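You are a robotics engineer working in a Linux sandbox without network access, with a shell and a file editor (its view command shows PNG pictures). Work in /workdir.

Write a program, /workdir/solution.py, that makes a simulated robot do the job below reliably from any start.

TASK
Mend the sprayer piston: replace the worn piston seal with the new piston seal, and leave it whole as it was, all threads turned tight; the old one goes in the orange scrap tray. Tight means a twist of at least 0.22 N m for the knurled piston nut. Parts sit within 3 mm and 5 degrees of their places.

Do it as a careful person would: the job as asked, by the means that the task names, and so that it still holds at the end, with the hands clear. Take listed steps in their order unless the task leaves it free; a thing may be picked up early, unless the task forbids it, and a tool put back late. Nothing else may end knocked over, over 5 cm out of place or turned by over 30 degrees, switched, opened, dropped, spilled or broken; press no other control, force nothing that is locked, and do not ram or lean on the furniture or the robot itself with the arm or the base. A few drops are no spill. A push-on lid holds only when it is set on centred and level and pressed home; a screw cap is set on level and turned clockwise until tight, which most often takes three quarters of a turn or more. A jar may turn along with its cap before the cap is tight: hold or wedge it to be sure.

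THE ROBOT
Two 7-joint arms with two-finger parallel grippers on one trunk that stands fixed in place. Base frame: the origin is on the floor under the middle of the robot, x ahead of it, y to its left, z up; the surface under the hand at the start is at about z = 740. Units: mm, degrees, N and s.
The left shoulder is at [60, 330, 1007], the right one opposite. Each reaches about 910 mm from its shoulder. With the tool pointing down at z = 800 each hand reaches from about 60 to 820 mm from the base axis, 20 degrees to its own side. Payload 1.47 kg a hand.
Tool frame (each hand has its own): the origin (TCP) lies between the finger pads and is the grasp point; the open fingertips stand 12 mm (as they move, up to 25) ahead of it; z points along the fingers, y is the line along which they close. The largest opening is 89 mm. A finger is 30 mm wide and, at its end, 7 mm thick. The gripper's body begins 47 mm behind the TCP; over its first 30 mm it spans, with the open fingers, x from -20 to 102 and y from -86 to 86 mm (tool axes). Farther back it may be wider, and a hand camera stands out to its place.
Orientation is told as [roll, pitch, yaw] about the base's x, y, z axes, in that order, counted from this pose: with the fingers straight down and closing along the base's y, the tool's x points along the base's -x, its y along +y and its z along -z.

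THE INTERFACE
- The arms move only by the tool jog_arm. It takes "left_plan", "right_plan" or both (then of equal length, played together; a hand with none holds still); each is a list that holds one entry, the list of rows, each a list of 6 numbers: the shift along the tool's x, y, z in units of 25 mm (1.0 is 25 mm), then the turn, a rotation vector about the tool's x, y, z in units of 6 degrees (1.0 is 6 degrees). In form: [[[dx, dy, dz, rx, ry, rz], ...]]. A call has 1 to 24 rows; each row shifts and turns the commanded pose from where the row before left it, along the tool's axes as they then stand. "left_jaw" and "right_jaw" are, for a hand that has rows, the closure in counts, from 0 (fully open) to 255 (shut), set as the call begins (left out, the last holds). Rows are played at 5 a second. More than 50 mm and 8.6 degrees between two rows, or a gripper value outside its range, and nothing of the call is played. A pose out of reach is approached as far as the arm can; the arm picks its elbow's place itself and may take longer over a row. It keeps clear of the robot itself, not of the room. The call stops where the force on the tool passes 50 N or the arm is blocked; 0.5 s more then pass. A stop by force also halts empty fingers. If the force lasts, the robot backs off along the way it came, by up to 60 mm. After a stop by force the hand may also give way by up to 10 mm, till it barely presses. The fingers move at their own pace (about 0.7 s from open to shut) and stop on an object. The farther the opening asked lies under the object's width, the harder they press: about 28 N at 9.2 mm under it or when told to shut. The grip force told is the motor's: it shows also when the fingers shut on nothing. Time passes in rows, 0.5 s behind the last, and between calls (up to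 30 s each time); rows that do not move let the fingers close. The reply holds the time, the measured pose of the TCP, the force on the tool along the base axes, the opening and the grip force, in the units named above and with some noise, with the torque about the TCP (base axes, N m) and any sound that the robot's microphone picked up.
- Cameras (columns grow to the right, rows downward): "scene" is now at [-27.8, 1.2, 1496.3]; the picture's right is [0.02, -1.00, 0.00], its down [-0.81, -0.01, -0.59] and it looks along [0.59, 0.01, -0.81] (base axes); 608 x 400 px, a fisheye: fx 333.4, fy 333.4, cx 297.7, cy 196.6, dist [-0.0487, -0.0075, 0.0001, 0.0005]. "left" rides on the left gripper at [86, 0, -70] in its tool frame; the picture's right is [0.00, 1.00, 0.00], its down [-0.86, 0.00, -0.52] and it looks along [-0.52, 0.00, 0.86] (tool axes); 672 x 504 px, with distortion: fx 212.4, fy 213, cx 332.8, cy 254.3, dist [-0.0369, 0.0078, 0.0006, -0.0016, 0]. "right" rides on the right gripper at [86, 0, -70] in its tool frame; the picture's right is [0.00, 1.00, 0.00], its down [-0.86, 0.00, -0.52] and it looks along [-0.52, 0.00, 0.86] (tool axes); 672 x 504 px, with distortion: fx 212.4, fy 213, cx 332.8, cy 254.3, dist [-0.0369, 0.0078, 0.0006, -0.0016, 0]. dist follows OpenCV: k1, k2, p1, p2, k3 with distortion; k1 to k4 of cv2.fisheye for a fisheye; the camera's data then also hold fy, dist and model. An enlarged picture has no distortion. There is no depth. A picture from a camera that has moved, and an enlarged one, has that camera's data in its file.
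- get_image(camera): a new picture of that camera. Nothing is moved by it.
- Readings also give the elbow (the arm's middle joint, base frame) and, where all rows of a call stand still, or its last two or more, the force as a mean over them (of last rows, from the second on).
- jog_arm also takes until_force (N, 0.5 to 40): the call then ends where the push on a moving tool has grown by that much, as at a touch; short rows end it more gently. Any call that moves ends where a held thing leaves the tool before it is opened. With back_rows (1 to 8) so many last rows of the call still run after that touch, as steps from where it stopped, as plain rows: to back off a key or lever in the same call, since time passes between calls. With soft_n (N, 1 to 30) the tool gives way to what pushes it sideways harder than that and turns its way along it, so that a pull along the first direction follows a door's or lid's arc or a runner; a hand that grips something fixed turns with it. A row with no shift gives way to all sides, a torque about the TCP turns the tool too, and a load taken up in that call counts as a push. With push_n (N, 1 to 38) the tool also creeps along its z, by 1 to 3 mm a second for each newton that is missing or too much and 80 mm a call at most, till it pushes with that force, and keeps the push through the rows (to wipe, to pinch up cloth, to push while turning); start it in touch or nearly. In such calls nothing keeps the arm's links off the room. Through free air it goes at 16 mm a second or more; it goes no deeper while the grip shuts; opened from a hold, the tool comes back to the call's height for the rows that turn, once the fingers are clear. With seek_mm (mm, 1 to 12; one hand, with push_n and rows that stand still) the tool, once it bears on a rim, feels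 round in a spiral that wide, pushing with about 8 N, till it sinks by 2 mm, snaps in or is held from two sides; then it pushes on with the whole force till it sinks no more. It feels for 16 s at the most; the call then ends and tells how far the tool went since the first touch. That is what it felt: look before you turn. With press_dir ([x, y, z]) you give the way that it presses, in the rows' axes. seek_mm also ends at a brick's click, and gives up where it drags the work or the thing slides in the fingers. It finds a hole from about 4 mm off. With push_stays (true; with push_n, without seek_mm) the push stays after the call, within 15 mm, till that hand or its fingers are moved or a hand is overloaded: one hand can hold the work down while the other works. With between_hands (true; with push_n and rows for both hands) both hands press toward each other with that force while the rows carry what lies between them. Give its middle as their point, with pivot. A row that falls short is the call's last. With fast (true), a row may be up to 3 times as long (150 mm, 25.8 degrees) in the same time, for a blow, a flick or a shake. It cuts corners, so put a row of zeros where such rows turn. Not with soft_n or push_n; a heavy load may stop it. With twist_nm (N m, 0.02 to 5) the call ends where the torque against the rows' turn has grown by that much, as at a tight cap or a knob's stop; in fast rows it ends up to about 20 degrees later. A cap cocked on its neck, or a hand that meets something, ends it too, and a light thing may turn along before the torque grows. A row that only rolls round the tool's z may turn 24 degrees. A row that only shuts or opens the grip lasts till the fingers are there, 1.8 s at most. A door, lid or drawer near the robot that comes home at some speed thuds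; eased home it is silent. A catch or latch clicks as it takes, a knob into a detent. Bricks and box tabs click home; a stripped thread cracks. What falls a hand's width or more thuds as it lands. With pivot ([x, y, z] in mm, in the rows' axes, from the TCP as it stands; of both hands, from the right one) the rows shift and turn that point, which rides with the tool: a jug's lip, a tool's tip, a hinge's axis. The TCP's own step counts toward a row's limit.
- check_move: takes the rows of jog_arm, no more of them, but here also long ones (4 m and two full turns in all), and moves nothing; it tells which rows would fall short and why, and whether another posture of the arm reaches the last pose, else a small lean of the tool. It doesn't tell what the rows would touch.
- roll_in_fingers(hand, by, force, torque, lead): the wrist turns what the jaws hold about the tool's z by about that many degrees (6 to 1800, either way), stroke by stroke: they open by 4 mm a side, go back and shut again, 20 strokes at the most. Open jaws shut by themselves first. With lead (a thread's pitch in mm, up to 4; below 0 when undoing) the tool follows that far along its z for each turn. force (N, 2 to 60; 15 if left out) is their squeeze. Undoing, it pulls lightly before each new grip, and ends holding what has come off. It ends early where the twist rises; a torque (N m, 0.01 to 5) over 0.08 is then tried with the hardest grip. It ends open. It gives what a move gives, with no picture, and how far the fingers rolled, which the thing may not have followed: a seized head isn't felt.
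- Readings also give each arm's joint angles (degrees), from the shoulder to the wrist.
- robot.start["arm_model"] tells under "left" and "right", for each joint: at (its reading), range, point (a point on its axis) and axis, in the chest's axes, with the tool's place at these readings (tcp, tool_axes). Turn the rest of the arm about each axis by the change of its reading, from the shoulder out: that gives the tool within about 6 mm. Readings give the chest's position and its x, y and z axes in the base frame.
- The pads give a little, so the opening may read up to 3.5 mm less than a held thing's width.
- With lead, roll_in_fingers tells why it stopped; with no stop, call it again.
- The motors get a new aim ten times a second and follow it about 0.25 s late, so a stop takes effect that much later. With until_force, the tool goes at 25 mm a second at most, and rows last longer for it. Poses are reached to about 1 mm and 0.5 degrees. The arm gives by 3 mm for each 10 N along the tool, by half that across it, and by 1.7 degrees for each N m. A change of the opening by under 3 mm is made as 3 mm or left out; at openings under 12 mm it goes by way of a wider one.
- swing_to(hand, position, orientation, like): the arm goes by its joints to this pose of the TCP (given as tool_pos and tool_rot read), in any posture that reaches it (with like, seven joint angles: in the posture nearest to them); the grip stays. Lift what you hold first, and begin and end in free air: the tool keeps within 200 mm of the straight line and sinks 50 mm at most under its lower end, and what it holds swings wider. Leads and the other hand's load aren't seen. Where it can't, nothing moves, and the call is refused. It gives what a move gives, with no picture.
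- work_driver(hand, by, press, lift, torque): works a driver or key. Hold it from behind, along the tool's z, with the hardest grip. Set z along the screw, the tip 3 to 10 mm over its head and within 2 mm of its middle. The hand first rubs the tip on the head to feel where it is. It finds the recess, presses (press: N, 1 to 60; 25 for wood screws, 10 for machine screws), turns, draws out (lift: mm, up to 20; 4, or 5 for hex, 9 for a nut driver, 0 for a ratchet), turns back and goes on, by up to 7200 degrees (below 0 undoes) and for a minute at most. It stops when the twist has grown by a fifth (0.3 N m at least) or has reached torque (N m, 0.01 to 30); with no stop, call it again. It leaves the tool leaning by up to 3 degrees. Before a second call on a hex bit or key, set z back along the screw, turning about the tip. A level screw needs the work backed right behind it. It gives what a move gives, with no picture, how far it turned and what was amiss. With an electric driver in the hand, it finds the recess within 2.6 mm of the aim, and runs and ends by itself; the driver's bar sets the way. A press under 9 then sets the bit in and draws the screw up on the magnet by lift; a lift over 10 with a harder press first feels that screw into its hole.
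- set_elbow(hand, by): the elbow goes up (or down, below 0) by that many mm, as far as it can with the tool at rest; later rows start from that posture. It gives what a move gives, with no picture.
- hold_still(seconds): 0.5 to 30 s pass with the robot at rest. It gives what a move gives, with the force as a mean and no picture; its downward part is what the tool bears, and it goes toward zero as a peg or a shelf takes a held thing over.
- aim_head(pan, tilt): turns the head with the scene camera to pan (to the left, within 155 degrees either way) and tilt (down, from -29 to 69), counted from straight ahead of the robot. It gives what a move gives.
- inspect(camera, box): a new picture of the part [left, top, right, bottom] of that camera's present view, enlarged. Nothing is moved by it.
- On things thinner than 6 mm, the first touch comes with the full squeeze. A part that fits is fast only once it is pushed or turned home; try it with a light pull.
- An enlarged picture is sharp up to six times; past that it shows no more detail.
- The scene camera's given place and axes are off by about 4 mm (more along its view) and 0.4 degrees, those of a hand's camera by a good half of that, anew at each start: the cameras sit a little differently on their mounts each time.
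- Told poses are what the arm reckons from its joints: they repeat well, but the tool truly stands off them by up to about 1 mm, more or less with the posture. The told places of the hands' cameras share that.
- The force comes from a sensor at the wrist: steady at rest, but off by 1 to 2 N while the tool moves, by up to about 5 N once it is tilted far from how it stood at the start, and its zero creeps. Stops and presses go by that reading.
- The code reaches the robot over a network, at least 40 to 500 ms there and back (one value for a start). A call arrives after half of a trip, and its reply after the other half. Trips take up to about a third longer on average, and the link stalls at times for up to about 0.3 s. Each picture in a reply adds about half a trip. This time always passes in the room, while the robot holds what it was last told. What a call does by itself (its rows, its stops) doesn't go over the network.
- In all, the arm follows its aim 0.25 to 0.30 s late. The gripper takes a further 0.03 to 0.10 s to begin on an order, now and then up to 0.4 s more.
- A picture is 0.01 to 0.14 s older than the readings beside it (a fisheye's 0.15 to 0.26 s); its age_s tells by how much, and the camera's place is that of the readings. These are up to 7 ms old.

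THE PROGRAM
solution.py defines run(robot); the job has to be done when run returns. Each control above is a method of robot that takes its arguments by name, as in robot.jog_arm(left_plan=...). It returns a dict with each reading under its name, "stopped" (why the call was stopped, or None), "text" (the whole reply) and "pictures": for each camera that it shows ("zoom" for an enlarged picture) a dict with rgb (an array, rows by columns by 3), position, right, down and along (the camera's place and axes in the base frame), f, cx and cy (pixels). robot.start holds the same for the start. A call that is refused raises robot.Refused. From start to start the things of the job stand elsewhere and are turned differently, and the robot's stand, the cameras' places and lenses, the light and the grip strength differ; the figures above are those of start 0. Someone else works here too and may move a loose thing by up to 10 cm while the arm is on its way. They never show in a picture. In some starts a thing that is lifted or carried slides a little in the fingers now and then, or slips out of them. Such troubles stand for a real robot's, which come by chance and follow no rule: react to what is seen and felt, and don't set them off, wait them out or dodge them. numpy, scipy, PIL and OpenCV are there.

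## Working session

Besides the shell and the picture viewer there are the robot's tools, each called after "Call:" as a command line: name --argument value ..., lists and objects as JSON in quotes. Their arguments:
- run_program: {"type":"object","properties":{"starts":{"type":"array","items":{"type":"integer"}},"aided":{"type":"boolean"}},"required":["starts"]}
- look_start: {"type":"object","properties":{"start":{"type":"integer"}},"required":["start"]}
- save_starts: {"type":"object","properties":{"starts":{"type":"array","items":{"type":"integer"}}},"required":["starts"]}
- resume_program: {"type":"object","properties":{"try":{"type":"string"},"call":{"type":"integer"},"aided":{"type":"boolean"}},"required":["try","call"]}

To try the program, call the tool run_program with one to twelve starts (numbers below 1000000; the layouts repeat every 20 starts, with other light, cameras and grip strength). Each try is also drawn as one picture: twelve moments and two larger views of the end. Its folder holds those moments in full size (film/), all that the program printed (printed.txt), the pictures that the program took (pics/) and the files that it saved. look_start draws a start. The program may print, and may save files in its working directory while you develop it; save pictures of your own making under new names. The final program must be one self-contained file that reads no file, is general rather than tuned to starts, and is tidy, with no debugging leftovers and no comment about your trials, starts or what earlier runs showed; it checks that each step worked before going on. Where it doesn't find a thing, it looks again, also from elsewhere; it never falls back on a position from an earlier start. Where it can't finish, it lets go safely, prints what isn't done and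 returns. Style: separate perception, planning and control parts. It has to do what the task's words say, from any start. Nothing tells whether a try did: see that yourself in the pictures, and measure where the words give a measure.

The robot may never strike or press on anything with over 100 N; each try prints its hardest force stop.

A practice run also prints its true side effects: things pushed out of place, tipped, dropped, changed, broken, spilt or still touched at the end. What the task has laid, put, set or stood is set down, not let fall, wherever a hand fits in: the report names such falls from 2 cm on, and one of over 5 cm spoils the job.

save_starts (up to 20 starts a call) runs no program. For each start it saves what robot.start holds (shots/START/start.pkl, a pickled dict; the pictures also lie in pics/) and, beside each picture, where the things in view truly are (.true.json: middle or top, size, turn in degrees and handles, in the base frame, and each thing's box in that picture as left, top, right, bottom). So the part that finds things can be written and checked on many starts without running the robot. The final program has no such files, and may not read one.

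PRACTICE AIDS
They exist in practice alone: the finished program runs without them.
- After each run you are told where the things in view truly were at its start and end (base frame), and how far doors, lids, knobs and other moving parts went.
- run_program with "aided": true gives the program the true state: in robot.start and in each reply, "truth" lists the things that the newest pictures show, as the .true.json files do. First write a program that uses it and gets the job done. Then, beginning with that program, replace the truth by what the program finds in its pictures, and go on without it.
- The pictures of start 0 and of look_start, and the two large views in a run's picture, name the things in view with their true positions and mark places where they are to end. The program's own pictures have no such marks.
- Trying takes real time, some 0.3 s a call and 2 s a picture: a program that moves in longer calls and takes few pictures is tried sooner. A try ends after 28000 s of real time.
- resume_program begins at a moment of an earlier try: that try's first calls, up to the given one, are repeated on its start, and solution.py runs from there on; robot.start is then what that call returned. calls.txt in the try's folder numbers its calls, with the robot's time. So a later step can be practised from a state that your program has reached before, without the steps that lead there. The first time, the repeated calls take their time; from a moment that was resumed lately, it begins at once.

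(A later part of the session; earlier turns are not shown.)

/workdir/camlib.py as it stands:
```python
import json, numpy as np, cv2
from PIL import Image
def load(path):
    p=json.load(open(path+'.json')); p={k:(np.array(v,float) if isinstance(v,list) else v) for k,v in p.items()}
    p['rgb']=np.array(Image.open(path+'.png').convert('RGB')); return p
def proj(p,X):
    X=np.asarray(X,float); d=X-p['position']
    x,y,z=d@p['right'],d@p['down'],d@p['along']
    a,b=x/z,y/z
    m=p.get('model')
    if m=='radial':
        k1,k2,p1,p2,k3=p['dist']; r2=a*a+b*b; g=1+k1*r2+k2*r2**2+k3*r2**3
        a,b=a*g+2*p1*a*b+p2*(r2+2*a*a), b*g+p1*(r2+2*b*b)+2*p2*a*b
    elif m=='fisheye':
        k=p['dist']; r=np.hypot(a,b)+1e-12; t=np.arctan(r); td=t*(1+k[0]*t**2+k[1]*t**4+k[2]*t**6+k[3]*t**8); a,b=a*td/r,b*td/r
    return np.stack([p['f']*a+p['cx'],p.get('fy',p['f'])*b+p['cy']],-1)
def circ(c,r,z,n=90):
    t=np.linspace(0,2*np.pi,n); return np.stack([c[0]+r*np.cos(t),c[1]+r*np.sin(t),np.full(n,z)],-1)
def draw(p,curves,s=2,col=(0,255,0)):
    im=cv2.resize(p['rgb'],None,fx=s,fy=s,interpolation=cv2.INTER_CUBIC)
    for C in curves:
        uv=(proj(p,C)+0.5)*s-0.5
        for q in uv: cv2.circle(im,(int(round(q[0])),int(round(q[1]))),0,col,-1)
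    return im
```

```bash
cd /workdir && cat >> camlib.py <<'EOF'
def ortho(p,c,z,half,res):
    g=np.arange(-half,half,res); X,Y=np.meshgrid(g,g,indexing='ij')
    uv=proj(p,np.stack([c[0]+X,c[1]+Y,np.full_like(X,z)],-1)).astype(np.float32)
    return cv2.remap(p['rgb'],uv[...,0],uv[...,1],cv2.INTER_CUBIC)
EOF
python3 -c "
from camlib import *
ims=[]
for run,names in (('007_start0',['052','052','065','079']),('007_start15',['052','052','092','119'])):
  for k,n in enumerate(names):
    p=load(f'runs/{run}/pics/{n}_zoom')
    tcp=p['position']+[86,0,-70]
    ztop=tcp[2]-23.6-2+{2:12,3:11}.get(k,0)
    if n in('092',): ztop=tcp[2]-25.6+11
    if n in('119',): ztop=tcp[2]-31.6+14
    if k==0: ztop=tcp[2]-27.5+28
    if k==1: ztop=tcp[2]-27.5+20
    im=ortho(p,tcp-[4,0,0],ztop,32,0.16)
    for v in range(-30,31,10):
        q=int((v+32)/0.16); im[q,:8]=(0,255,0); im[:8,q]=(0,255,0)
    ims.append(im)
Image.fromarray(np.vstack([np.hstack(ims[:4]),np.hstack(ims[4:])])).save('v/a.png')
"
```

```text
(no output)
```

View /workdir/v/a.png

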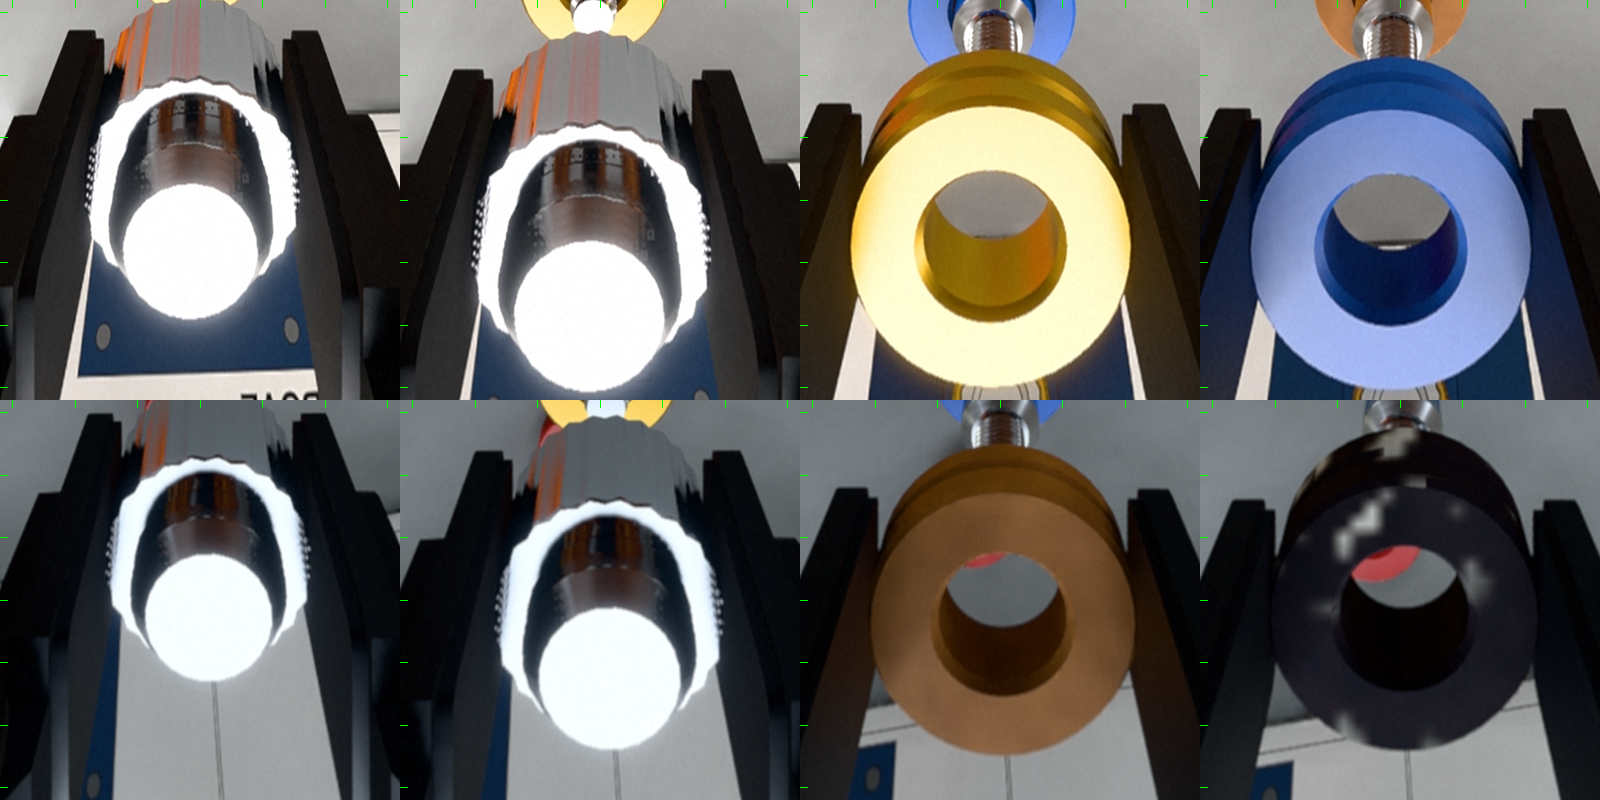

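```bash
cd /workdir && cat >> camlib.py <<'EOF'
def truth(s):
    T={}
    for c in ['scene','left','right']:
        for t in json.load(open(f'/workdir/shots/{s}/pics/000_{c}.true.json'))['things']:
            if 'centre' in t: T[t['name']]=t
    return T
def samp(p,X):
    uv=proj(p,X).astype(np.float32).reshape(1,-1,2)
    return cv2.remap(p['rgb'],uv[...,0],uv[...,1],cv2.INTER_LINEAR)[0].astype(np.float32)
EOF
python3 -c "
from camlib import *
from collections import defaultdict
D=defaultdict(list)
def hsv(c,tb):
    h=cv2.cvtColor((c/tb)[None].astype(np.float32),cv2.COLOR_RGB2HSV)[0]; h[:,0]=(h[:,0]+60)%360-60; return np.median(h,0)
for s in range(20):
    T=truth(s); S=np.array(T['knurled piston nut']['centre'][:2])
    for cam in ['scene','left','right']:
        p=load(f'shots/{s}/pics/000_{cam}')
        if s==18 and cam=='left': continue
        tb=np.median(samp(p,np.concatenate([circ(S+[-100,100],r,740) for r in (40,60,80)])),0)
        D['table'].append(tb)
        if s not in (4,15): D['seal'].append(hsv(samp(p,circ(T['new piston seal']['centre'],17,754)),tb))
        if 'orange scrap tray' in T and s!=18: D['tray'].append(hsv(samp(p,circ(T['orange scrap tray']['centre'],20,744)),tb))
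        D['plate'].append(hsv(samp(p,np.array([[S[0]-25,S[1]+y,748] for y in (-45,-40,40,45)])),tb))
        d=p['position'][:2]-S; d/=np.linalg.norm(d)
        if cam=='right':
          for n,z in (('blue',821),('leather',832),('brass',855),('worn',809)):
            D[n].append(hsv(samp(p,np.array([[*(S+22*d),z+k] for k in (-2,0,2)])),tb))
np.set_printoptions(precision=2,suppress=True)
for k,v in D.items(): print(k,*np.percentile(v,[0,5,50,95,100],axis=0))
for run in ('007_start0','007_start13'):
    S=np.array([490,70] if run=='007_start0' else [540,120])
    for n,k,d,z in (('141','blue',(-90,250),751),('155','leather',(-10,250),751),('169','blue',(-170,150),751),('183','brass',(-90,150),752),('141','leather',(-10,250),751),('141','brass',(-90,150),752),('141','blue',(-170,150),751)):
        p=load(f'runs/{run}/pics/{n}_left'); tb=np.median(samp(p,circ(S+d,45,740)),0)
        print(run,k,hsv(samp(p,circ(S+d,17,z)),tb),tb)
"
```

```text
table [92.  88.5 88. ] [108.35 107.8  103.2 ] [143. 140. 139.] [173.  172.5 171.1] [183. 181. 182.]
seal [0.24 0.44 0.72] [0.98 0.48 0.89] [3.05 0.71 1.37] [5.39 0.87 1.71] [5.77 0.9  1.85]
tray [15.38  0.44  1.39] [15.83  0.51  1.42] [19.74  0.7   1.55] [25.03  0.91  1.8 ] [25.19  0.92  1.99]
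plate [210.52   0.29   0.65] [212.82   0.3    0.75] [216.49   0.47   0.89] [220.66   0.74   1.06] [221.92   0.84   1.08]
blue [22.98  0.33  0.17] [205.04   0.36   0.38] [217.22   0.8    0.58] [230.82   0.88   0.84] [238.13   0.9    0.92]
leather [-3.09  0.29  0.17] [8.   0.34 0.4 ] [20.24  0.45  0.51] [224.08   0.75   0.65] [236.57   0.79   0.75]
brass [14.22  0.35  0.08] [18.54  0.46  0.15] [39.58  0.8   0.63] [42.4   0.93  0.73] [43.15  0.97  0.78]
worn [-3.87  0.07  0.05] [-0.19  0.13  0.06] [123.36   0.49   0.16] [252.75   0.79   0.41] [256.36   0.81   0.48]
007_start0 blue [221.24   0.6    1.31] [168. 168. 166.]
007_start0 leather [27.3   0.64  1.09] [154.  153.  150.5]
007_start0 blue [220.65   0.61   1.36] [161. 160. 159.]
007_start0 brass [46.16  0.62  1.44] [176.  174.5 172. ]
007_start0 leather [26.68  0.6   1.08] [168.  167.5 165. ]
007_start0 brass [41.84  0.84  1.12] [166. 166. 164.]
007_start0 blue [217.76   0.76   1.35] [168. 168. 166.]
007_start13 blue [220.26   0.64   1.36] [133. 138. 138.]
007_start13 leather [29.11  0.73  1.06] [124. 128. 127.]
007_start13 blue [219.98   0.65   1.38] [132. 136. 136.]
007_start13 brass [42.46  0.76  1.72] [130. 135. 136.]
007_start13 leather [28.07  0.66  1.09] [137. 142. 142.]
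007_start13 brass [42.13  0.79  1.44] [130.  135.  135.5]
007_start13 blue [216.26   0.82   1.39] [128. 132. 133.]
```

```bash
cd /workdir && ls -la && cat camlib.py && cat lib2.py && cat sheet.py
```

```text
total 56
drwxr-xr-x  7 agent agent 4096 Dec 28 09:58 .
drwxr-xr-x 22 root  root  4096 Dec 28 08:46 ..
-rw-r--r--  1 agent agent 1775 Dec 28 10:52 camlib.py
-rw-r--r--  1 agent agent 1505 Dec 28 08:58 lib0.py
-rw-r--r--  1 agent agent 2357 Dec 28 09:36 lib1.py
-rw-r--r--  1 agent agent 2992 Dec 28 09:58 lib2.py
drwxr-xr-x  2 agent agent 4096 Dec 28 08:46 pics
drwxr-xr-x 14 agent agent 4096 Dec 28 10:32 runs
-rw-r--r--  1 agent agent  532 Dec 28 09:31 sheet.py
drwxr-xr-x 22 agent agent 4096 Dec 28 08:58 shots
-rw-r--r--  1 agent agent 5784 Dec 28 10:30 solution.py
drwxr-xr-x  3 agent agent 4096 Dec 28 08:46 start0
drwxr-xr-x  2 agent agent 4096 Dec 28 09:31 v
import json, numpy as np, cv2
from PIL import Image
def load(path):
    p=json.load(open(path+'.json')); p={k:(np.array(v,float) if isinstance(v,list) else v) for k,v in p.items()}
    p['rgb']=np.array(Image.open(path+'.png').convert('RGB')); return p
def proj(p,X):
    X=np.asarray(X,float); d=X-p['position']
    x,y,z=d@p['right'],d@p['down'],d@p['along']
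    a,b=x/z,y/z
    m=p.get('model')
    if m=='radial':
        k1,k2,p1,p2,k3=p['dist']; r2=a*a+b*b; g=1+k1*r2+k2*r2**2+k3*r2**3
        a,b=a*g+2*p1*a*b+p2*(r2+2*a*a), b*g+p1*(r2+2*b*b)+2*p2*a*b
    elif m=='fisheye':
        k=p['dist']; r=np.hypot(a,b)+1e-12; t=np.arctan(r); td=t*(1+k[0]*t**2+k[1]*t**4+k[2]*t**6+k[3]*t**8); a,b=a*td/r,b*td/r
    return np.stack([p['f']*a+p['cx'],p.get('fy',p['f'])*b+p['cy']],-1)
def circ(c,r,z,n=90):
    t=np.linspace(0,2*np.pi,n); return np.stack([c[0]+r*np.cos(t),c[1]+r*np.sin(t),np.full(n,z)],-1)
def draw(p,curves,s=2,col=(0,255,0)):
    im=cv2.resize(p['rgb'],None,fx=s,fy=s,interpolation=cv2.INTER_CUBIC)
    for C in curves:
        uv=(proj(p,C)+0.5)*s-0.5
        for q in uv: cv2.circle(im,(int(round(q[0])),int(round(q[1]))),0,col,-1)
    return im
def ortho(p,c,z,half,res):
    g=np.arange(-half,half,res); X,Y=np.meshgrid(g,g,indexing='ij')
    uv=proj(p,np.stack([c[0]+X,c[1]+Y,np.full_like(X,z)],-1)).astype(np.float32)
    return cv2.remap(p['rgb'],uv[...,0],uv[...,1],cv2.INTER_CUBIC)
def truth(s):
    T={}
    for c in ['scene','left','right']:
        for t in json.load(open(f'/workdir/shots/{s}/pics/000_{c}.true.json'))['things']:
            if 'centre' in t: T[t['name']]=t
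    return T
def samp(p,X):
    uv=proj(p,X).astype(np.float32).reshape(1,-1,2)
    return cv2.remap(p['rgb'],uv[...,0],uv[...,1],cv2.INTER_LINEAR)[0].astype(np.float32)
import numpy as np, cv2, time
from scipy.spatial.transform import Rotation as Rot
R0=np.diag([-1.,1.,-1.])
def rpy2R(rpy): return Rot.from_euler('xyz',rpy,degrees=True).as_matrix()@R0
T0=time.time()
Z=[0]*6
STD=('tool_pos','tool_rot','force','torque','gripper_width','joint angles','elbow')
class Arm:
    def __init__(s,robot,h):
        s.r=robot; s.h=h; s.last=robot.start; s.yaw=0.; s.sync()
    def sync(s):
        s.p=s.pos.copy(); s.R=rpy2R(s.last[s.h+'_tool_rot'])
        y=s.last[s.h+'_tool_rot'][2]; s.yaw+=(y-s.yaw+180)%360-180
    @property
    def pos(s): return np.array(s.last[s.h+'_tool_pos'],float)
    @property
    def F(s): return np.array(s.last[s.h+'_force'],float)
    @property
    def w(s): return s.last[s.h+'_gripper_width']
    def jog(s,rows,jaw=None,**kw):
        a={s.h+'_plan':[[[float(v) for v in r] for r in rows]]}
        if jaw is not None: a[s.h+'_jaw']=int(jaw)
        j0=s.last[s.h+'_joint angles'][6]
        s.last=r=s.r.jog_arm(**a,**kw)
        if r['stopped'] or 'push_n' in kw or 'soft_n' in kw:
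            s.yaw+=(r[s.h+'_joint angles'][6]-j0)*(1 if s.h=='left' else -1); s.sync()
        else:
            for row in rows:
                s.p=s.p+s.R@np.array(row[:3])*25; s.R=s.R@Rot.from_rotvec(np.array(row[3:])*6.,degrees=True).as_matrix(); s.yaw-=row[5]*6
        return r
    def rows(s,p,yaw,step,ang):
        d=np.array(p,float)-s.p; out=[]
        R1=rpy2R((0,0,s.yaw)); rv=Rot.from_matrix(s.R.T@R1).as_rotvec(degrees=True)
        dy=yaw-s.yaw
        n=max(1,int(np.ceil(max(np.linalg.norm(d)/step,abs(dy)/ang))))
        Rc=s.R
        if np.linalg.norm(rv)>0.02: out.append([0,0,0]+list(rv/6)); Rc=R1
        dR=Rot.from_rotvec([0,0,-dy/n],degrees=True).as_matrix()
        for i in range(n):
            out.append(list(Rc.T@d/n/25)+[0,0,-dy/n/6]); Rc=Rc@dR
        return out
    def move(s,p,yaw=0,jaw=None,step=45.,ang=23.,pre=0,still=0,tag=None,**kw):
        rows=[Z]*pre+s.rows(p,yaw,step,ang)+[Z]*still
        for i in range(0,len(rows),24):
            r=s.jog(rows[i:i+24],jaw,**kw)
            if r['stopped']: break
        if tag is not None or r['stopped']: s.show(tag or '')
        if np.linalg.norm(s.pos-s.p)>4 and np.linalg.norm(s.F)<3:
            s.show('SHORT %s'%s.p); s.sync()
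        return r
    def grip(s,jaw): return s.jog([Z],jaw)
    def hold(s,t=.5): s.last=s.r.hold_still(seconds=t); return s.last
    def show(s,tag=''):
        r=s.last;h=s.h
        ex=[l for l in r['text'].split('\n') if not l.startswith(('chest','head','time','stopped')) and not l.split(':')[0].endswith(STD) and 'joints allow' not in l]
        print(tag,'t',r['time'],'(%d)'%(time.time()-T0),r[h+'_tool_pos'],r[h+'_tool_rot'],'F',r[h+'_force'],'T',r[h+'_torque'],'w',r[h+'_gripper_width'],r[h+'_finger_force'],(r['stopped'] or '')[:70],ex or '')
def tr(r,n):
    o=[t for t in r.get('truth',[]) if n in t['name']]
    for t in o: print('     TRUE',t['name'],t.get('centre'),t.get('yaw'),t.get('tilt'))
    return o
import sys
from PIL import Image
def sheet(out,files,cols=3,w=448,rot=False):
    ims=[Image.open(f).convert('RGB') for f in files]
    if rot: ims=[i.rotate(180) for i in ims]
    ims=[i.resize((w,int(i.height*w/i.width)),Image.LANCZOS) for i in ims]
    h=max(i.height for i in ims); rows=(len(ims)+cols-1)//cols
    W=Image.new('RGB',(w*cols,h*rows))
    for k,i in enumerate(ims): W.paste(i,(w*(k%cols),h*(k//cols)))
    W.save(out)
if __name__=='__main__':
    sheet(sys.argv[1],sys.argv[4:],int(sys.argv[2]),int(sys.argv[3]))
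```

```bash
cd /workdir && ls runs && ls runs/007_start13 && ls runs/007_start13/pics | head -80 && cat shots/0/pics/000_scene.true.json | head -120
```

```text
002_start0
003_start0
004_start0
005_start0
006_start0
007_start0
007_start13
007_start15
008_start0
008_start1
008_start3
008_start8
calls.txt
film
film.png
pics
printed.txt
solution.py
000_left.json
000_left.png
000_right.json
000_right.png
000_scene.json
000_scene.png
005_scene.json
005_scene.png
007_left.json
007_left.png
008_zoom.json
008_zoom.png
052_zoom.json
052_zoom.png
066_zoom.json
066_zoom.png
079_zoom.json
079_zoom.png
093_zoom.json
093_zoom.png
106_zoom.json
106_zoom.png
119_zoom.json
119_zoom.png
125_left.json
125_left.png
127_left.json
127_left.png
133_zoom.json
133_zoom.png
141_left.json
141_left.png
146_zoom.json
146_zoom.png
155_left.json
155_left.png
161_zoom.json
161_zoom.png
169_left.json
169_left.png
174_zoom.json
174_zoom.png
183_left.json
183_left.png
189_zoom.json
189_zoom.png
194_zoom.json
194_zoom.png
197_left.json
197_left.png
203_zoom.json
203_zoom.png
205_zoom.json
205_zoom.png
239_zoom.json
239_zoom.png
{"time_s": 0.0, "things": [{"name": "new piston seal", "centre": [328.0, 33.0, 747.0], "size": [44.0, 44.0, 14.0], "yaw": -145.0, "tilt": 0, "foot_top_z": [740.0, 754.0], "box": [277, 253, 296, 271]}, {"name": "blue packing ring", "centre": [490.0, 70.0, 821.0], "size": [44.0, 44.0, 11.0], "yaw": -90.0, "tilt": 0, "foot_top_z": [816.0, 827.0]}, {"name": "leather packing ring", "centre": [490.0, 70.0, 832.0], "size": [44.0, 44.0, 11.0], "yaw": -90.0, "tilt": 0, "foot_top_z": [827.0, 838.0]}, {"name": "blue packing ring", "centre": [490.0, 70.0, 843.0], "size": [44.0, 44.0, 11.0], "yaw": -90.0, "tilt": 0, "foot_top_z": [838.0, 849.0]}, {"name": "brass gland", "centre": [490.0, 70.0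, 855.0], "size": [44.0, 44.0, 12.0], "yaw": -90.0, "tilt": 0, "foot_top_z": [849.0, 861.0], "box": [264, 177, 281, 191]}, {"name": "knurled piston nut", "centre": [490.0, 70.0, 875.0], "size": [37.0, 37.0, 28.0], "yaw": -90.0, "tilt": 0, "foot_top_z": [861.0, 889.0], "box": [264, 170, 280, 186]}, {"name": "worn piston seal", "centre": [490.0, 70.0, 809.0], "size": [44.0, 44.0, 14.0], "yaw": -90.0, "tilt": 0, "foot_top_z": [802.0, 816.0]}, {"name": "scrap", "top": [495.0, -100.0, 744.0], "size": [104.0, 84.0], "yaw": 176.0}, {"name": "orange scrap tray", "centre": [495.0, -100.0, 752.0], "size": [110.0, 90.0, 25.0], "yaw": 176.0, "tilt": 0, "foot_top_z": [740.0, 765.0], "box": [320, 186, 355, 225]}]}
```

```bash
cd /workdir && cat runs/007_start13/solution.py | sed -n '60,200p'; cat runs/007_start13/printed.txt | cut -c1-220 | head -90
```

```text
    return o
BOX=[250,215,420,385]
def run(robot):
    L=Arm(robot,'left'); Rr=Arm(robot,'right')
    Rr.move([300,-330,1100]); L.move([300,330,1100])
    robot.aim_head(pan=0,tilt=52)
    r=robot.get_image(camera='scene')
    tru=r['truth']+robot.start['truth']
    g=lambda n:np.array([t for t in tru if t['name']==n][0]['centre'][:2])
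    S=g('knurled piston nut'); N=g('new piston seal'); TR=g('orange scrap tray')
    c=S+[2.5,-2]
    L.move([*c,950],jaw=85,still=1)
    robot.get_image(camera='left'); robot.inspect(camera='left',box=[250,150,420,320])
    L.move([*c,922],jaw=255,pre=2)
    L.move([*c,905],step=1.5,until_force=3,tag='touch')
    L.move([*c,925]); L.grip(90)
    z=888.5
    L.move([*c,z],step=15)
    L.jog([Z]*4,175); L.show('grip0')
    L.jog([Z]*4,soft_n=1); L.show('soft0')
    c[1]=L.pos[1]
    L.move([*c,z],90,jaw=105,pre=2)
    L.jog([Z]*4,175); L.show('grip90')
    L.jog([Z]*4,soft_n=1); L.show('soft90')
    c[0]=L.pos[0]
    L.move([*c,z],-10,jaw=105,pre=2)
    for i in range(10):
        if i==0:
            L.grip(175); L.move([*c,z],-8,ang=.5,still=3,tag='break'); L.move([*c,z],0,ang=2,still=3,tag='break')
        z+=1.75*320/360
        L.move([*c,z],310,jaw=175,pre=3,tag='turned')
        if i>=6:
            L.move([*c,z+4],310,step=2,still=2,tag='pull')
            if L.F[2]>-3.5: break
        L.move([*c,z],-10,jaw=105,pre=2)
    L.move([*c,935],310,step=10,tag='up')
    L.move([*c,935],0)
    r=robot.inspect(camera='left',box=BOX); tr(r,'nut')
    spots=[S+d for d in [(-10,150),(-90,150),(-170,150),(-10,250),(-90,250),(-170,250)]]
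    def put(xy,zc,yaw=0,op=90):
        L.move([*xy,915],yaw); 
        L.move([*xy,zc+12],yaw)
        L.move([*xy,zc-6],yaw,step=2,until_force=4,tag='down')
        L.move([*xy,915],yaw,jaw=op,pre=3)
    put(spots[0],768,op=100)
    zs=[849,838,827,816,802]; up=[2,2,2,2,8]
    for k,zb in enumerate(zs):
        L.move([*c,915],jaw=90)
        L.move([*c,zb+up[k]+23.6+6],step=25)
        L.move([*c,zb+up[k]+23.6],step=2,until_force=5,tag='at')
        L.grip(165); L.show('grip')
        L.jog([[0,0,-3/25,0,0,0]]*2+[Z]*2); L.show('lift')
        L.move([*c,920],step=12,tag='up')
        r=robot.inspect(camera='left',box=BOX)
        if k<4: put(spots[k+1],740+up[k]+23.6)
        elif np.hypot(*(TR-[60,330]))<690: put(TR,744+up[k]+23.6,op=105)
        else: put(spots[5],740+up[k]+23.6)
    robot.get_image(camera='left')
    def fetch(xy,u,yaw=0):
        L.move([*xy,915],yaw,jaw=70)
        if np.linalg.norm(xy-S)>140: L.move([*xy,830],yaw)
        robot.get_image(camera='left')
        L.move([*xy,740+u+23.6+15],yaw,step=25)
        L.move([*xy,740+u+23.6],yaw,step=3,until_force=5)
        L.grip(170); L.show('got')
        L.move([*xy,925],yaw,step=30)
        robot.inspect(camera='left',box=BOX)
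        L.move([*c,925],0)
    offs=[(0,0),(2,0),(0,2),(3,-3),(0,0)]
    for k,(xy,zb,u) in enumerate([(N,802,8)]+[(spots[4-j],zs[3-j],2) for j in range(4)]):
        d=N-S
        fetch(xy,u,yaw=70 if (k==0 and d[0]>30 and abs(d[1])<70) else 0)
        q=c+offs[k]
        L.move([*q,882+u+23.6])
        r=L.move([*q,zb+u+23.6-4],step=4,until_force=8,tag='insert%d'%k)
        print('    gap',L.pos[2]-(zb+u+23.6))
        if L.pos[2]-(zb+u+23.6)>2:
            L.move([*q,zb+u+23.6-2],step=2,soft_n=2,tag='soft'); q=L.pos[:2]
        L.move([*q,915],jaw=90,pre=3)
    r=robot.inspect(camera='left',box=[250,170,420,340]); tr(r,'ring'); tr(r,'gland'); tr(r,'seal')
    fetch(spots[0],3.5)
    robot.inspect(camera='left',box=BOX)
    q=c+[1,0]
    L.move([*c,925],310)
    L.move([*q,912],310)
    L.move([*q,893],310,step=1.5,until_force=4,tag='nut on')
    z=L.pos[2]-1
    for i in range(11):
        z-=1.75*320/360
        r=L.move([*c,z],-10,jaw=175,pre=3,tag='screw',twist_nm=0.15)
        if r['stopped']: break
        L.move([*c,z],310,jaw=105,pre=2)
    for i in range(8):
        L.move(L.p,L.yaw-2,ang=.5,still=4,tag='tight')
        if abs(L.last['left_torque'][2])>0.45: break
    L.hold(1); L.show('held')
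    L.move([*c,950],L.yaw,jaw=90,pre=3); L.move([*c,950],0)
    r=robot.inspect(camera='left',box=[250,150,420,320]); tr(r,'nut')
touch t 14.0 (43) [542.8, 118.0, 913.2] [0.0, 0.0, 0.0] F [-0.1, 0.0, 0.3] T [-0.01, -0.02, 0.01] w 0.0 14.7 stopped in row 8 (left hand): the force on the tool changed by as much 
grip0 t 19.9 (68) [542.1, 120.1, 888.4] [0.1, 0.0, 0.2] F [-0.9, 2.6, 0.6] T [0.11, 0.03, -0.03] w 36.9 23.2  
soft0 t 21.5 (81) [542.0, 120.1, 888.4] [0.1, -0.2, 0.2] F [2.8, 0.5, -0.1] T [0.11, -0.04, 0.17] w 36.9 23.3  
grip90 t 26.2 (103) [540.1, 119.9, 889.0] [0.5, 0.0, 89.8] F [-3.8, 0.8, 1.3] T [0.05, 0.23, 0.03] w 36.9 25.0  
soft90 t 27.8 (115) [540.0, 119.9, 889.0] [0.3, 0.1, 89.8] F [1.6, -0.9, -0.1] T [0.03, -0.14, 0.08] w 36.9 25.0  
break t 33.9 (148) [540.3, 120.0, 889.7] [0.2, 0.1, -8.0] F [-0.2, -0.2, 2.7] T [-0.1, 0.04, -0.13] w 36.3 23.9  
break t 36.1 (166) [540.3, 120.1, 889.7] [0.2, 0.0, 0.1] F [-0.3, -0.3, 2.7] T [-0.03, 0.06, -0.03] w 36.3 23.7  
turned t 40.3 (190) [540.1, 119.8, 890.9] [-0.1, 0.2, -50.1] F [-0.8, -0.5, 1.9] T [-0.09, 0.06, -0.02] w 36.3 23.9  
turned t 49.2 (218) [540.0, 119.9, 892.1] [-0.1, 0.0, -49.8] F [-0.5, 0.3, -0.4] T [0.02, 0.03, 0.02] w 36.9 23.7  
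turned t 57.9 (242) [540.2, 119.8, 893.4] [-0.1, 0.1, -49.9] F [0.1, 0.4, -0.2] T [-0.03, -0.01, 0.02] w 36.3 23.4  
turned t 66.7 (268) [540.2, 120.1, 894.3] [-0.1, 0.1, -49.8] F [-0.5, 0.1, -0.6] T [-0.06, -0.04, -0.04] w 36.3 27.6  
turned t 75.3 (292) [540.4, 119.7, 896.2] [-0.1, -0.1, -50.1] F [0.0, -1.9, -0.7] T [-0.04, 0.01, 0.03] w 36.9 24.7  
turned t 84.1 (317) [540.2, 119.9, 897.9] [-0.2, 0.0, -49.9] F [-0.5, 0.2, -0.4] T [-0.05, 0.0, 0.03] w 36.3 23.8  
turned t 93.0 (341) [540.5, 119.8, 898.5] [0.0, 0.3, -50.0] F [0.1, -1.7, -0.6] T [-0.05, -0.02, 0.0] w 36.3 27.3  
pull t 94.6 (346) [540.3, 120.1, 902.3] [0.0, 0.2, -50.0] F [0.0, -2.2, -1.9] T [-0.04, -0.02, 0.0] w 36.0 27.9  
up t 96.2 (353) [540.7, 120.6, 934.9] [0.1, 0.3, -49.9] F [-0.1, 0.2, -2.1] T [-0.04, -0.02, -0.01] w 36.0 27.9  
     TRUE knurled piston nut [540.0, 120.0, 921.0] 42.0 0
down t 105.9 (388) [530.0, 270.5, 767.5] [0.2, -0.2, 0.3] F [0.3, 0.0, -0.2] T [-0.03, 0.0, 0.0] w 36.0 27.9 stopped in row 8 (left hand): the force on the tool changed by as much 
at t 113.1 (404) [539.9, 119.7, 874.4] [0.2, 0.3, -0.2] F [-0.1, -0.1, -0.2] T [0.0, -0.02, 0.0] w 57.7 0.1  
grip t 114.3 (409) [539.8, 119.6, 874.6] [0.2, 0.3, -0.2] F [-0.1, -0.2, 0.2] T [0.01, -0.02, 0.0] w 44.0 28.1  
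lift t 116.0 (417) [539.4, 120.5, 879.8] [0.2, 0.3, -0.2] F [0.2, -0.3, -1.2] T [0.01, 0.0, 0.0] w 44.0 27.8  
up t 117.6 (422) [540.0, 120.6, 919.4] [0.2, 0.4, -0.2] F [0.0, 0.0, -1.4] T [0.0, 0.0, 0.0] w 44.0 28.0  
down t 124.0 (444) [450.3, 270.8, 765.8] [0.0, 0.2, -0.2] F [0.0, 0.3, 0.1] T [0.02, 0.01, 0.0] w 44.0 27.3 stopped in row 9 (left hand): the force on the tool changed by as much 
at t 131.2 (459) [539.7, 119.4, 863.6] [0.0, 0.2, -0.2] F [0.2, -0.2, -0.1] T [0.03, 0.03, 0.0] w 57.4 0.0  
grip t 132.6 (466) [539.7, 119.6, 863.8] [0.1, 0.2, -0.2] F [0.1, 0.7, 0.4] T [0.04, 0.02, 0.0] w 44.0 27.5  
lift t 134.2 (472) [539.5, 120.0, 869.2] [0.0, 0.2, -0.2] F [0.2, 0.2, -0.5] T [0.0, 0.01, 0.0] w 44.0 27.8  
up t 136.0 (477) [539.3, 119.5, 920.6] [0.0, 0.2, -0.2] F [0.2, 0.0, -0.3] T [-0.01, 0.03, -0.01] w 44.0 27.6  
down t 143.6 (502) [370.8, 269.0, 765.8] [0.0, 0.2, -0.2] F [0.2, 0.0, 0.1] T [0.0, 0.01, 0.0] w 44.0 28.0 stopped in row 9 (left hand): the force on the tool changed by as much 
at t 152.0 (518) [538.6, 121.7, 853.0] [0.0, -0.2, 0.3] F [0.1, -0.1, -0.1] T [0.01, 0.01, 0.0] w 58.0 0.1  
grip t 153.6 (521) [538.6, 120.8, 853.4] [-0.2, -0.2, 0.2] F [0.5, -2.5, -0.1] T [-0.07, 0.01, -0.01] w 44.0 27.9  
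lift t 155.2 (526) [538.8, 120.7, 858.5] [-0.2, -0.2, 0.2] F [0.4, -2.8, -1.2] T [-0.03, 0.0, -0.01] w 44.0 28.2  
up t 158.1 (533) [538.4, 121.8, 920.0] [0.0, -0.2, 0.3] F [0.0, 0.0, -0.3] T [0.0, 0.0, 0.0] w 44.0 27.9  
down t 166.2 (558) [528.6, 371.7, 766.5] [0.0, -0.2, 0.3] F [0.0, -0.1, -0.1] T [0.0, -0.01, 0.0] w 44.0 27.1 stopped in row 10 (left hand): the force on the tool changed by as muc 
at t 175.3 (576) [538.6, 119.6, 841.1] [0.1, 0.1, -0.2] F [0.0, -0.1, -0.1] T [0.02, -0.01, 0.0] w 58.0 0.0  
grip t 176.5 (579) [538.7, 119.7, 841.2] [0.1, 0.1, -0.2] F [0.1, -0.1, -0.1] T [0.01, 0.01, 0.0] w 44.0 28.1  
lift t 178.1 (584) [539.2, 120.2, 847.5] [0.1, 0.1, -0.2] F [-0.1, -0.1, -0.1] T [0.03, 0.04, 0.0] w 44.0 28.1  
up t 180.4 (592) [538.8, 120.3, 919.6] [0.1, 0.1, -0.2] F [-0.1, -0.2, -0.6] T [0.03, -0.01, 0.0] w 44.0 28.0  
down t 188.6 (617) [449.7, 370.1, 765.2] [0.1, 0.1, -0.2] F [-0.1, -0.1, -0.2] T [0.02, -0.01, 0.01] w 44.0 28.1 stopped in row 9 (left hand): the force on the tool changed by as much 
at t 196.6 (634) [540.2, 120.5, 834.0] [0.0, 0.1, 0.0] F [0.0, -0.1, -0.2] T [0.01, 0.0, 0.0] w 58.0 0.0  
grip t 198.0 (637) [540.2, 120.6, 834.0] [-0.1, 0.1, 0.0] F [-0.1, -0.1, 0.1] T [-0.01, 0.01, 0.0] w 44.0 28.2  
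lift t 199.6 (642) [540.3, 120.4, 840.6] [-0.1, 0.1, 0.0] F [0.0, -0.1, -0.4] T [0.02, 0.0, -0.01] w 44.0 27.5  
up t 201.8 (650) [540.0, 121.2, 920.7] [-0.1, 0.1, 0.0] F [0.0, 0.0, -0.6] T [0.0, 0.0, 0.0] w 44.0 27.6  
down t 210.0 (678) [603.7, -62.1, 776.3] [0.0, 0.1, 0.0] F [-0.1, -0.2, 0.0] T [0.02, -0.03, -0.01] w 44.0 27.5 stopped in row 10 (left hand): the force on the tool changed by as muc 
got t 221.7 (707) [412.0, 69.0, 770.6] [-0.2, -0.1, 0.0] F [-0.1, -0.9, 2.3] T [0.05, 0.02, 0.01] w 42.8 27.7  
insert0 t 232.3 (744) [540.0, 119.9, 832.7] [-0.1, -0.1, 0.0] F [-0.2, -0.2, 0.6] T [0.03, -0.02, 0.0] w 42.8 27.8 stopped in row 21 (left hand): the force on the tool changed by as muc 
    gap -0.8999999999999773
got t 243.1 (769) [449.5, 369.9, 765.1] [-0.2, -0.1, 0.0] F [0.0, -0.3, 0.0] T [0.04, 0.0, 0.0] w 44.0 28.0  
insert1 t 251.1 (796) [541.2, 120.5, 881.6] [-0.1, -0.1, 0.0] F [-0.2, -0.1, -0.6] T [0.02, -0.02, 0.0] w 44.0 28.1 stopped in row 9 (left hand): the force on the tool changed by as much 
    gap 40.0
soft t 256.5 (815) [539.9, 120.1, 853.8] [-0.1, -0.6, -0.1] F [1.9, -2.6, 19.4] T [0.01, -0.04, 0.02] w 43.7 27.9  
SHORT [539.9 120.1 915. ] t 259.2 (822) [536.1, 124.3, 901.3] [0.4, 0.8, -0.1] F [-0.1, 0.1, -0.5] T [0.0, -0.01, -0.01] w 57.4 0.0  
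got t 268.0 (843) [529.7, 369.4, 766.5] [0.0, 0.2, 0.2] F [-0.1, -0.2, -0.1] T [0.01, -0.02, 0.0] w 44.0 28.0  
insert2 t 277.7 (880) [539.6, 120.6, 853.4] [0.0, 0.2, 0.2] F [-0.7, -1.6, 0.5] T [-0.05, -0.01, -0.01] w 44.0 28.0 stopped in row 15 (left hand): the force on the tool changed by as muc 
    gap 0.7999999999999545
got t 288.2 (908) [371.9, 272.2, 765.7] [0.0, -0.1, 0.2] F [0.2, 0.0, 0.1] T [0.02, 0.03, 0.0] w 44.0 27.9  
insert3 t 296.2 (935) [543.1, 118.6, 883.1] [0.0, -0.1, 0.2] F [0.0, -0.1, -0.2] T [0.01, 0.0, 0.0] w 44.0 27.5 stopped in row 9 (left hand): the force on the tool changed by as much 
    gap 19.5
soft t 299.4 (948) [543.1, 120.0, 872.6] [0.5, -0.4, -0.2] F [0.3, 1.3, 18.0] T [0.05, 0.04, 0.02] w 44.0 28.1  
SHORT [543.1 120.  915. ] t 301.8 (956) [540.1, 121.5, 903.5] [0.0, 0.8, -0.2] F [0.1, -0.1, 0.0] T [0.02, 0.0, 0.0] w 57.7 0.0  
got t 311.7 (980) [449.3, 270.0, 767.0] [0.2, 0.2, -0.1] F [0.0, 0.3, -0.2] T [0.0, -0.02, -0.01] w 44.0 28.4  
insert4 t 320.0 (1013) [539.1, 119.8, 875.8] [0.2, 0.2, -0.1] F [0.1, 0.0, 0.2] T [0.05, 0.0, 0.0] w 44.0 28.0 stopped in row 10 (left hand): the force on the tool changed by as muc 
    gap 1.1999999999999318
     TRUE blue packing ring [540.0, 120.0, 821.0] -89.0 0
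     TRUE leather packing ring [540.0, 121.0, 832.0] -90.0 0
     TRUE blue packing ring [540.0, 120.0, 843.0] -90.0 0
     TRUE brass gland [540.0, 120.0, 855.0] -90.0 0
     TRUE new piston seal [540.0, 120.0, 809.0] -108.0 0
     TRUE worn piston seal [603.0, -62.0, 751.0] -90.0 0
got t 331.1 (1049) [529.7, 269.8, 766.8] [-0.2, -0.1, 0.4] F [0.6, -0.2, -0.3] T [0.04, 0.03, 0.0] w 36.0 28.1  
nut on t 342.7 (1107) [541.7, 119.9, 902.6] [-0.1, 0.0, -50.1] F [-0.9, -0.3, -0.6] T [0.01, -0.01, 0.0] w 36.0 27.2 stopped in row 9 (left hand): the force on the tool changed by as much 
screw t 347.1 (1127) [540.4, 120.7, 900.2] [0.0, 0.1, -9.6] F [0.2, 0.0, -2.1] T [-0.01, 0.03, 0.0] w 36.0 26.6  
screw t 356.8 (1162) [539.7, 120.2, 898.2] [0.0, -0.2, -9.8] F [1.0, -1.2, -0.3] T [0.01, -0.06, -0.04] w 36.9 24.5  
screw t 365.6 (1193) [539.6, 120.2, 897.9] [0.0, -0.3, -9.7] F [0.6, -0.9, -0.3] T [0.01, -0.02, -0.01] w 36.9 22.6  
screw t 375.3 (1233) [540.3, 120.2, 897.2] [0.0, -0.2, -9.8] F [-0.8, 0.1, 2.2] T [0.02, 0.03, -0.03] w 35.6 22.5  
screw t 384.5 (1267) [539.8, 120.0, 894.5] [0.1, -0.2, -9.9] F [-0.4, -0.1, -0.2] T [0.02, -0.03, 0.02] w 36.9 25.3  
screw t 393.4 (1298) [540.0, 120.1, 892.9] [-0.1, -0.2, -9.7] F [-0.1, -0.5, -0.2] T [0.03, 0.04, -0.04] w 36.9 22.5  
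screw t 402.3 (1335) [539.7, 120.2, 891.7] [0.0, -0.2, -9.9] F [-0.3, 0.0, -0.3] T [-0.1, 0.05, -0.03] w 35.6 28.3  
screw t 411.1 (1373) [540.1, 120.5, 890.7] [-0.2, 0.0, 15.0] F [0.0, 1.0, -0.2] T [-0.16, -0.08, -0.27] w 36.9 27.7 stopped in row 17 (left hand): the torque grew by the amount asked; th 
tight t 413.8 (1395) [540.5, 120.4, 890.8] [0.2, -0.1, 13.4] F [0.5, -0.6, -0.3] T [-0.09, -0.05, 0.07] w 36.9 26.9  
tight t 416.2 (1418) [540.2, 120.3, 890.8] [0.1, -0.1, 11.5] F [-0.3, 0.1, 0.1] T [0.0, -0.05, 0.19] w 36.9 26.8  
tight t 418.6 (1440) [540.3, 120.3, 890.7] [0.1, -0.1, 9.3] F [0.2, 0.2, -0.3] T [-0.09, -0.02, 0.11] w 36.9 26.1  
tight t 421.0 (1462) [540.0, 120.3, 890.7] [0.1, -0.3, 7.2] F [3.0, -0.8, -0.3] T [-0.14, -0.11, -0.1] w 36.3 25.6  
tight t 423.4 (1482) [540.2, 120.3, 890.7] [0.1, 0.3, 5.2] F [0.3, 0.4, -0.3] T [-0.26, -0.1, -0.08] w 36.0 25.5  
tight t 425.9 (1504) [540.3, 120.3, 890.7] [0.1, 0.3, 3.0] F [-0.2, 0.0, 0.3] T [0.19, 0.04, -0.03] w 36.0 23.9  
tight t 428.3 (1526) [540.5, 120.3, 890.7] [0.1, 0.3, 1.7] F [0.0, -0.4, -0.3] T [-0.07, -0.04, 0.26] w 35.6 24.2  
tight t 430.7 (1548) [540.2, 120.2, 890.6] [0.2, 0.3, -0.1] F [-0.3, 0.1, 0.1] T [-0.12, 0.05, 0.36] w 36.0 24.4  
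held t 432.5 (1563) [540.2, 120.2, 890.6] [0.2, 0.3, -0.3] F [-0.3, -0.3, -0.2] T [0.16, -0.07, 0.47] w 36.0 24.4  
     TRUE knurled piston nut [540.0, 120.0, 875.0] -13.0 0
```

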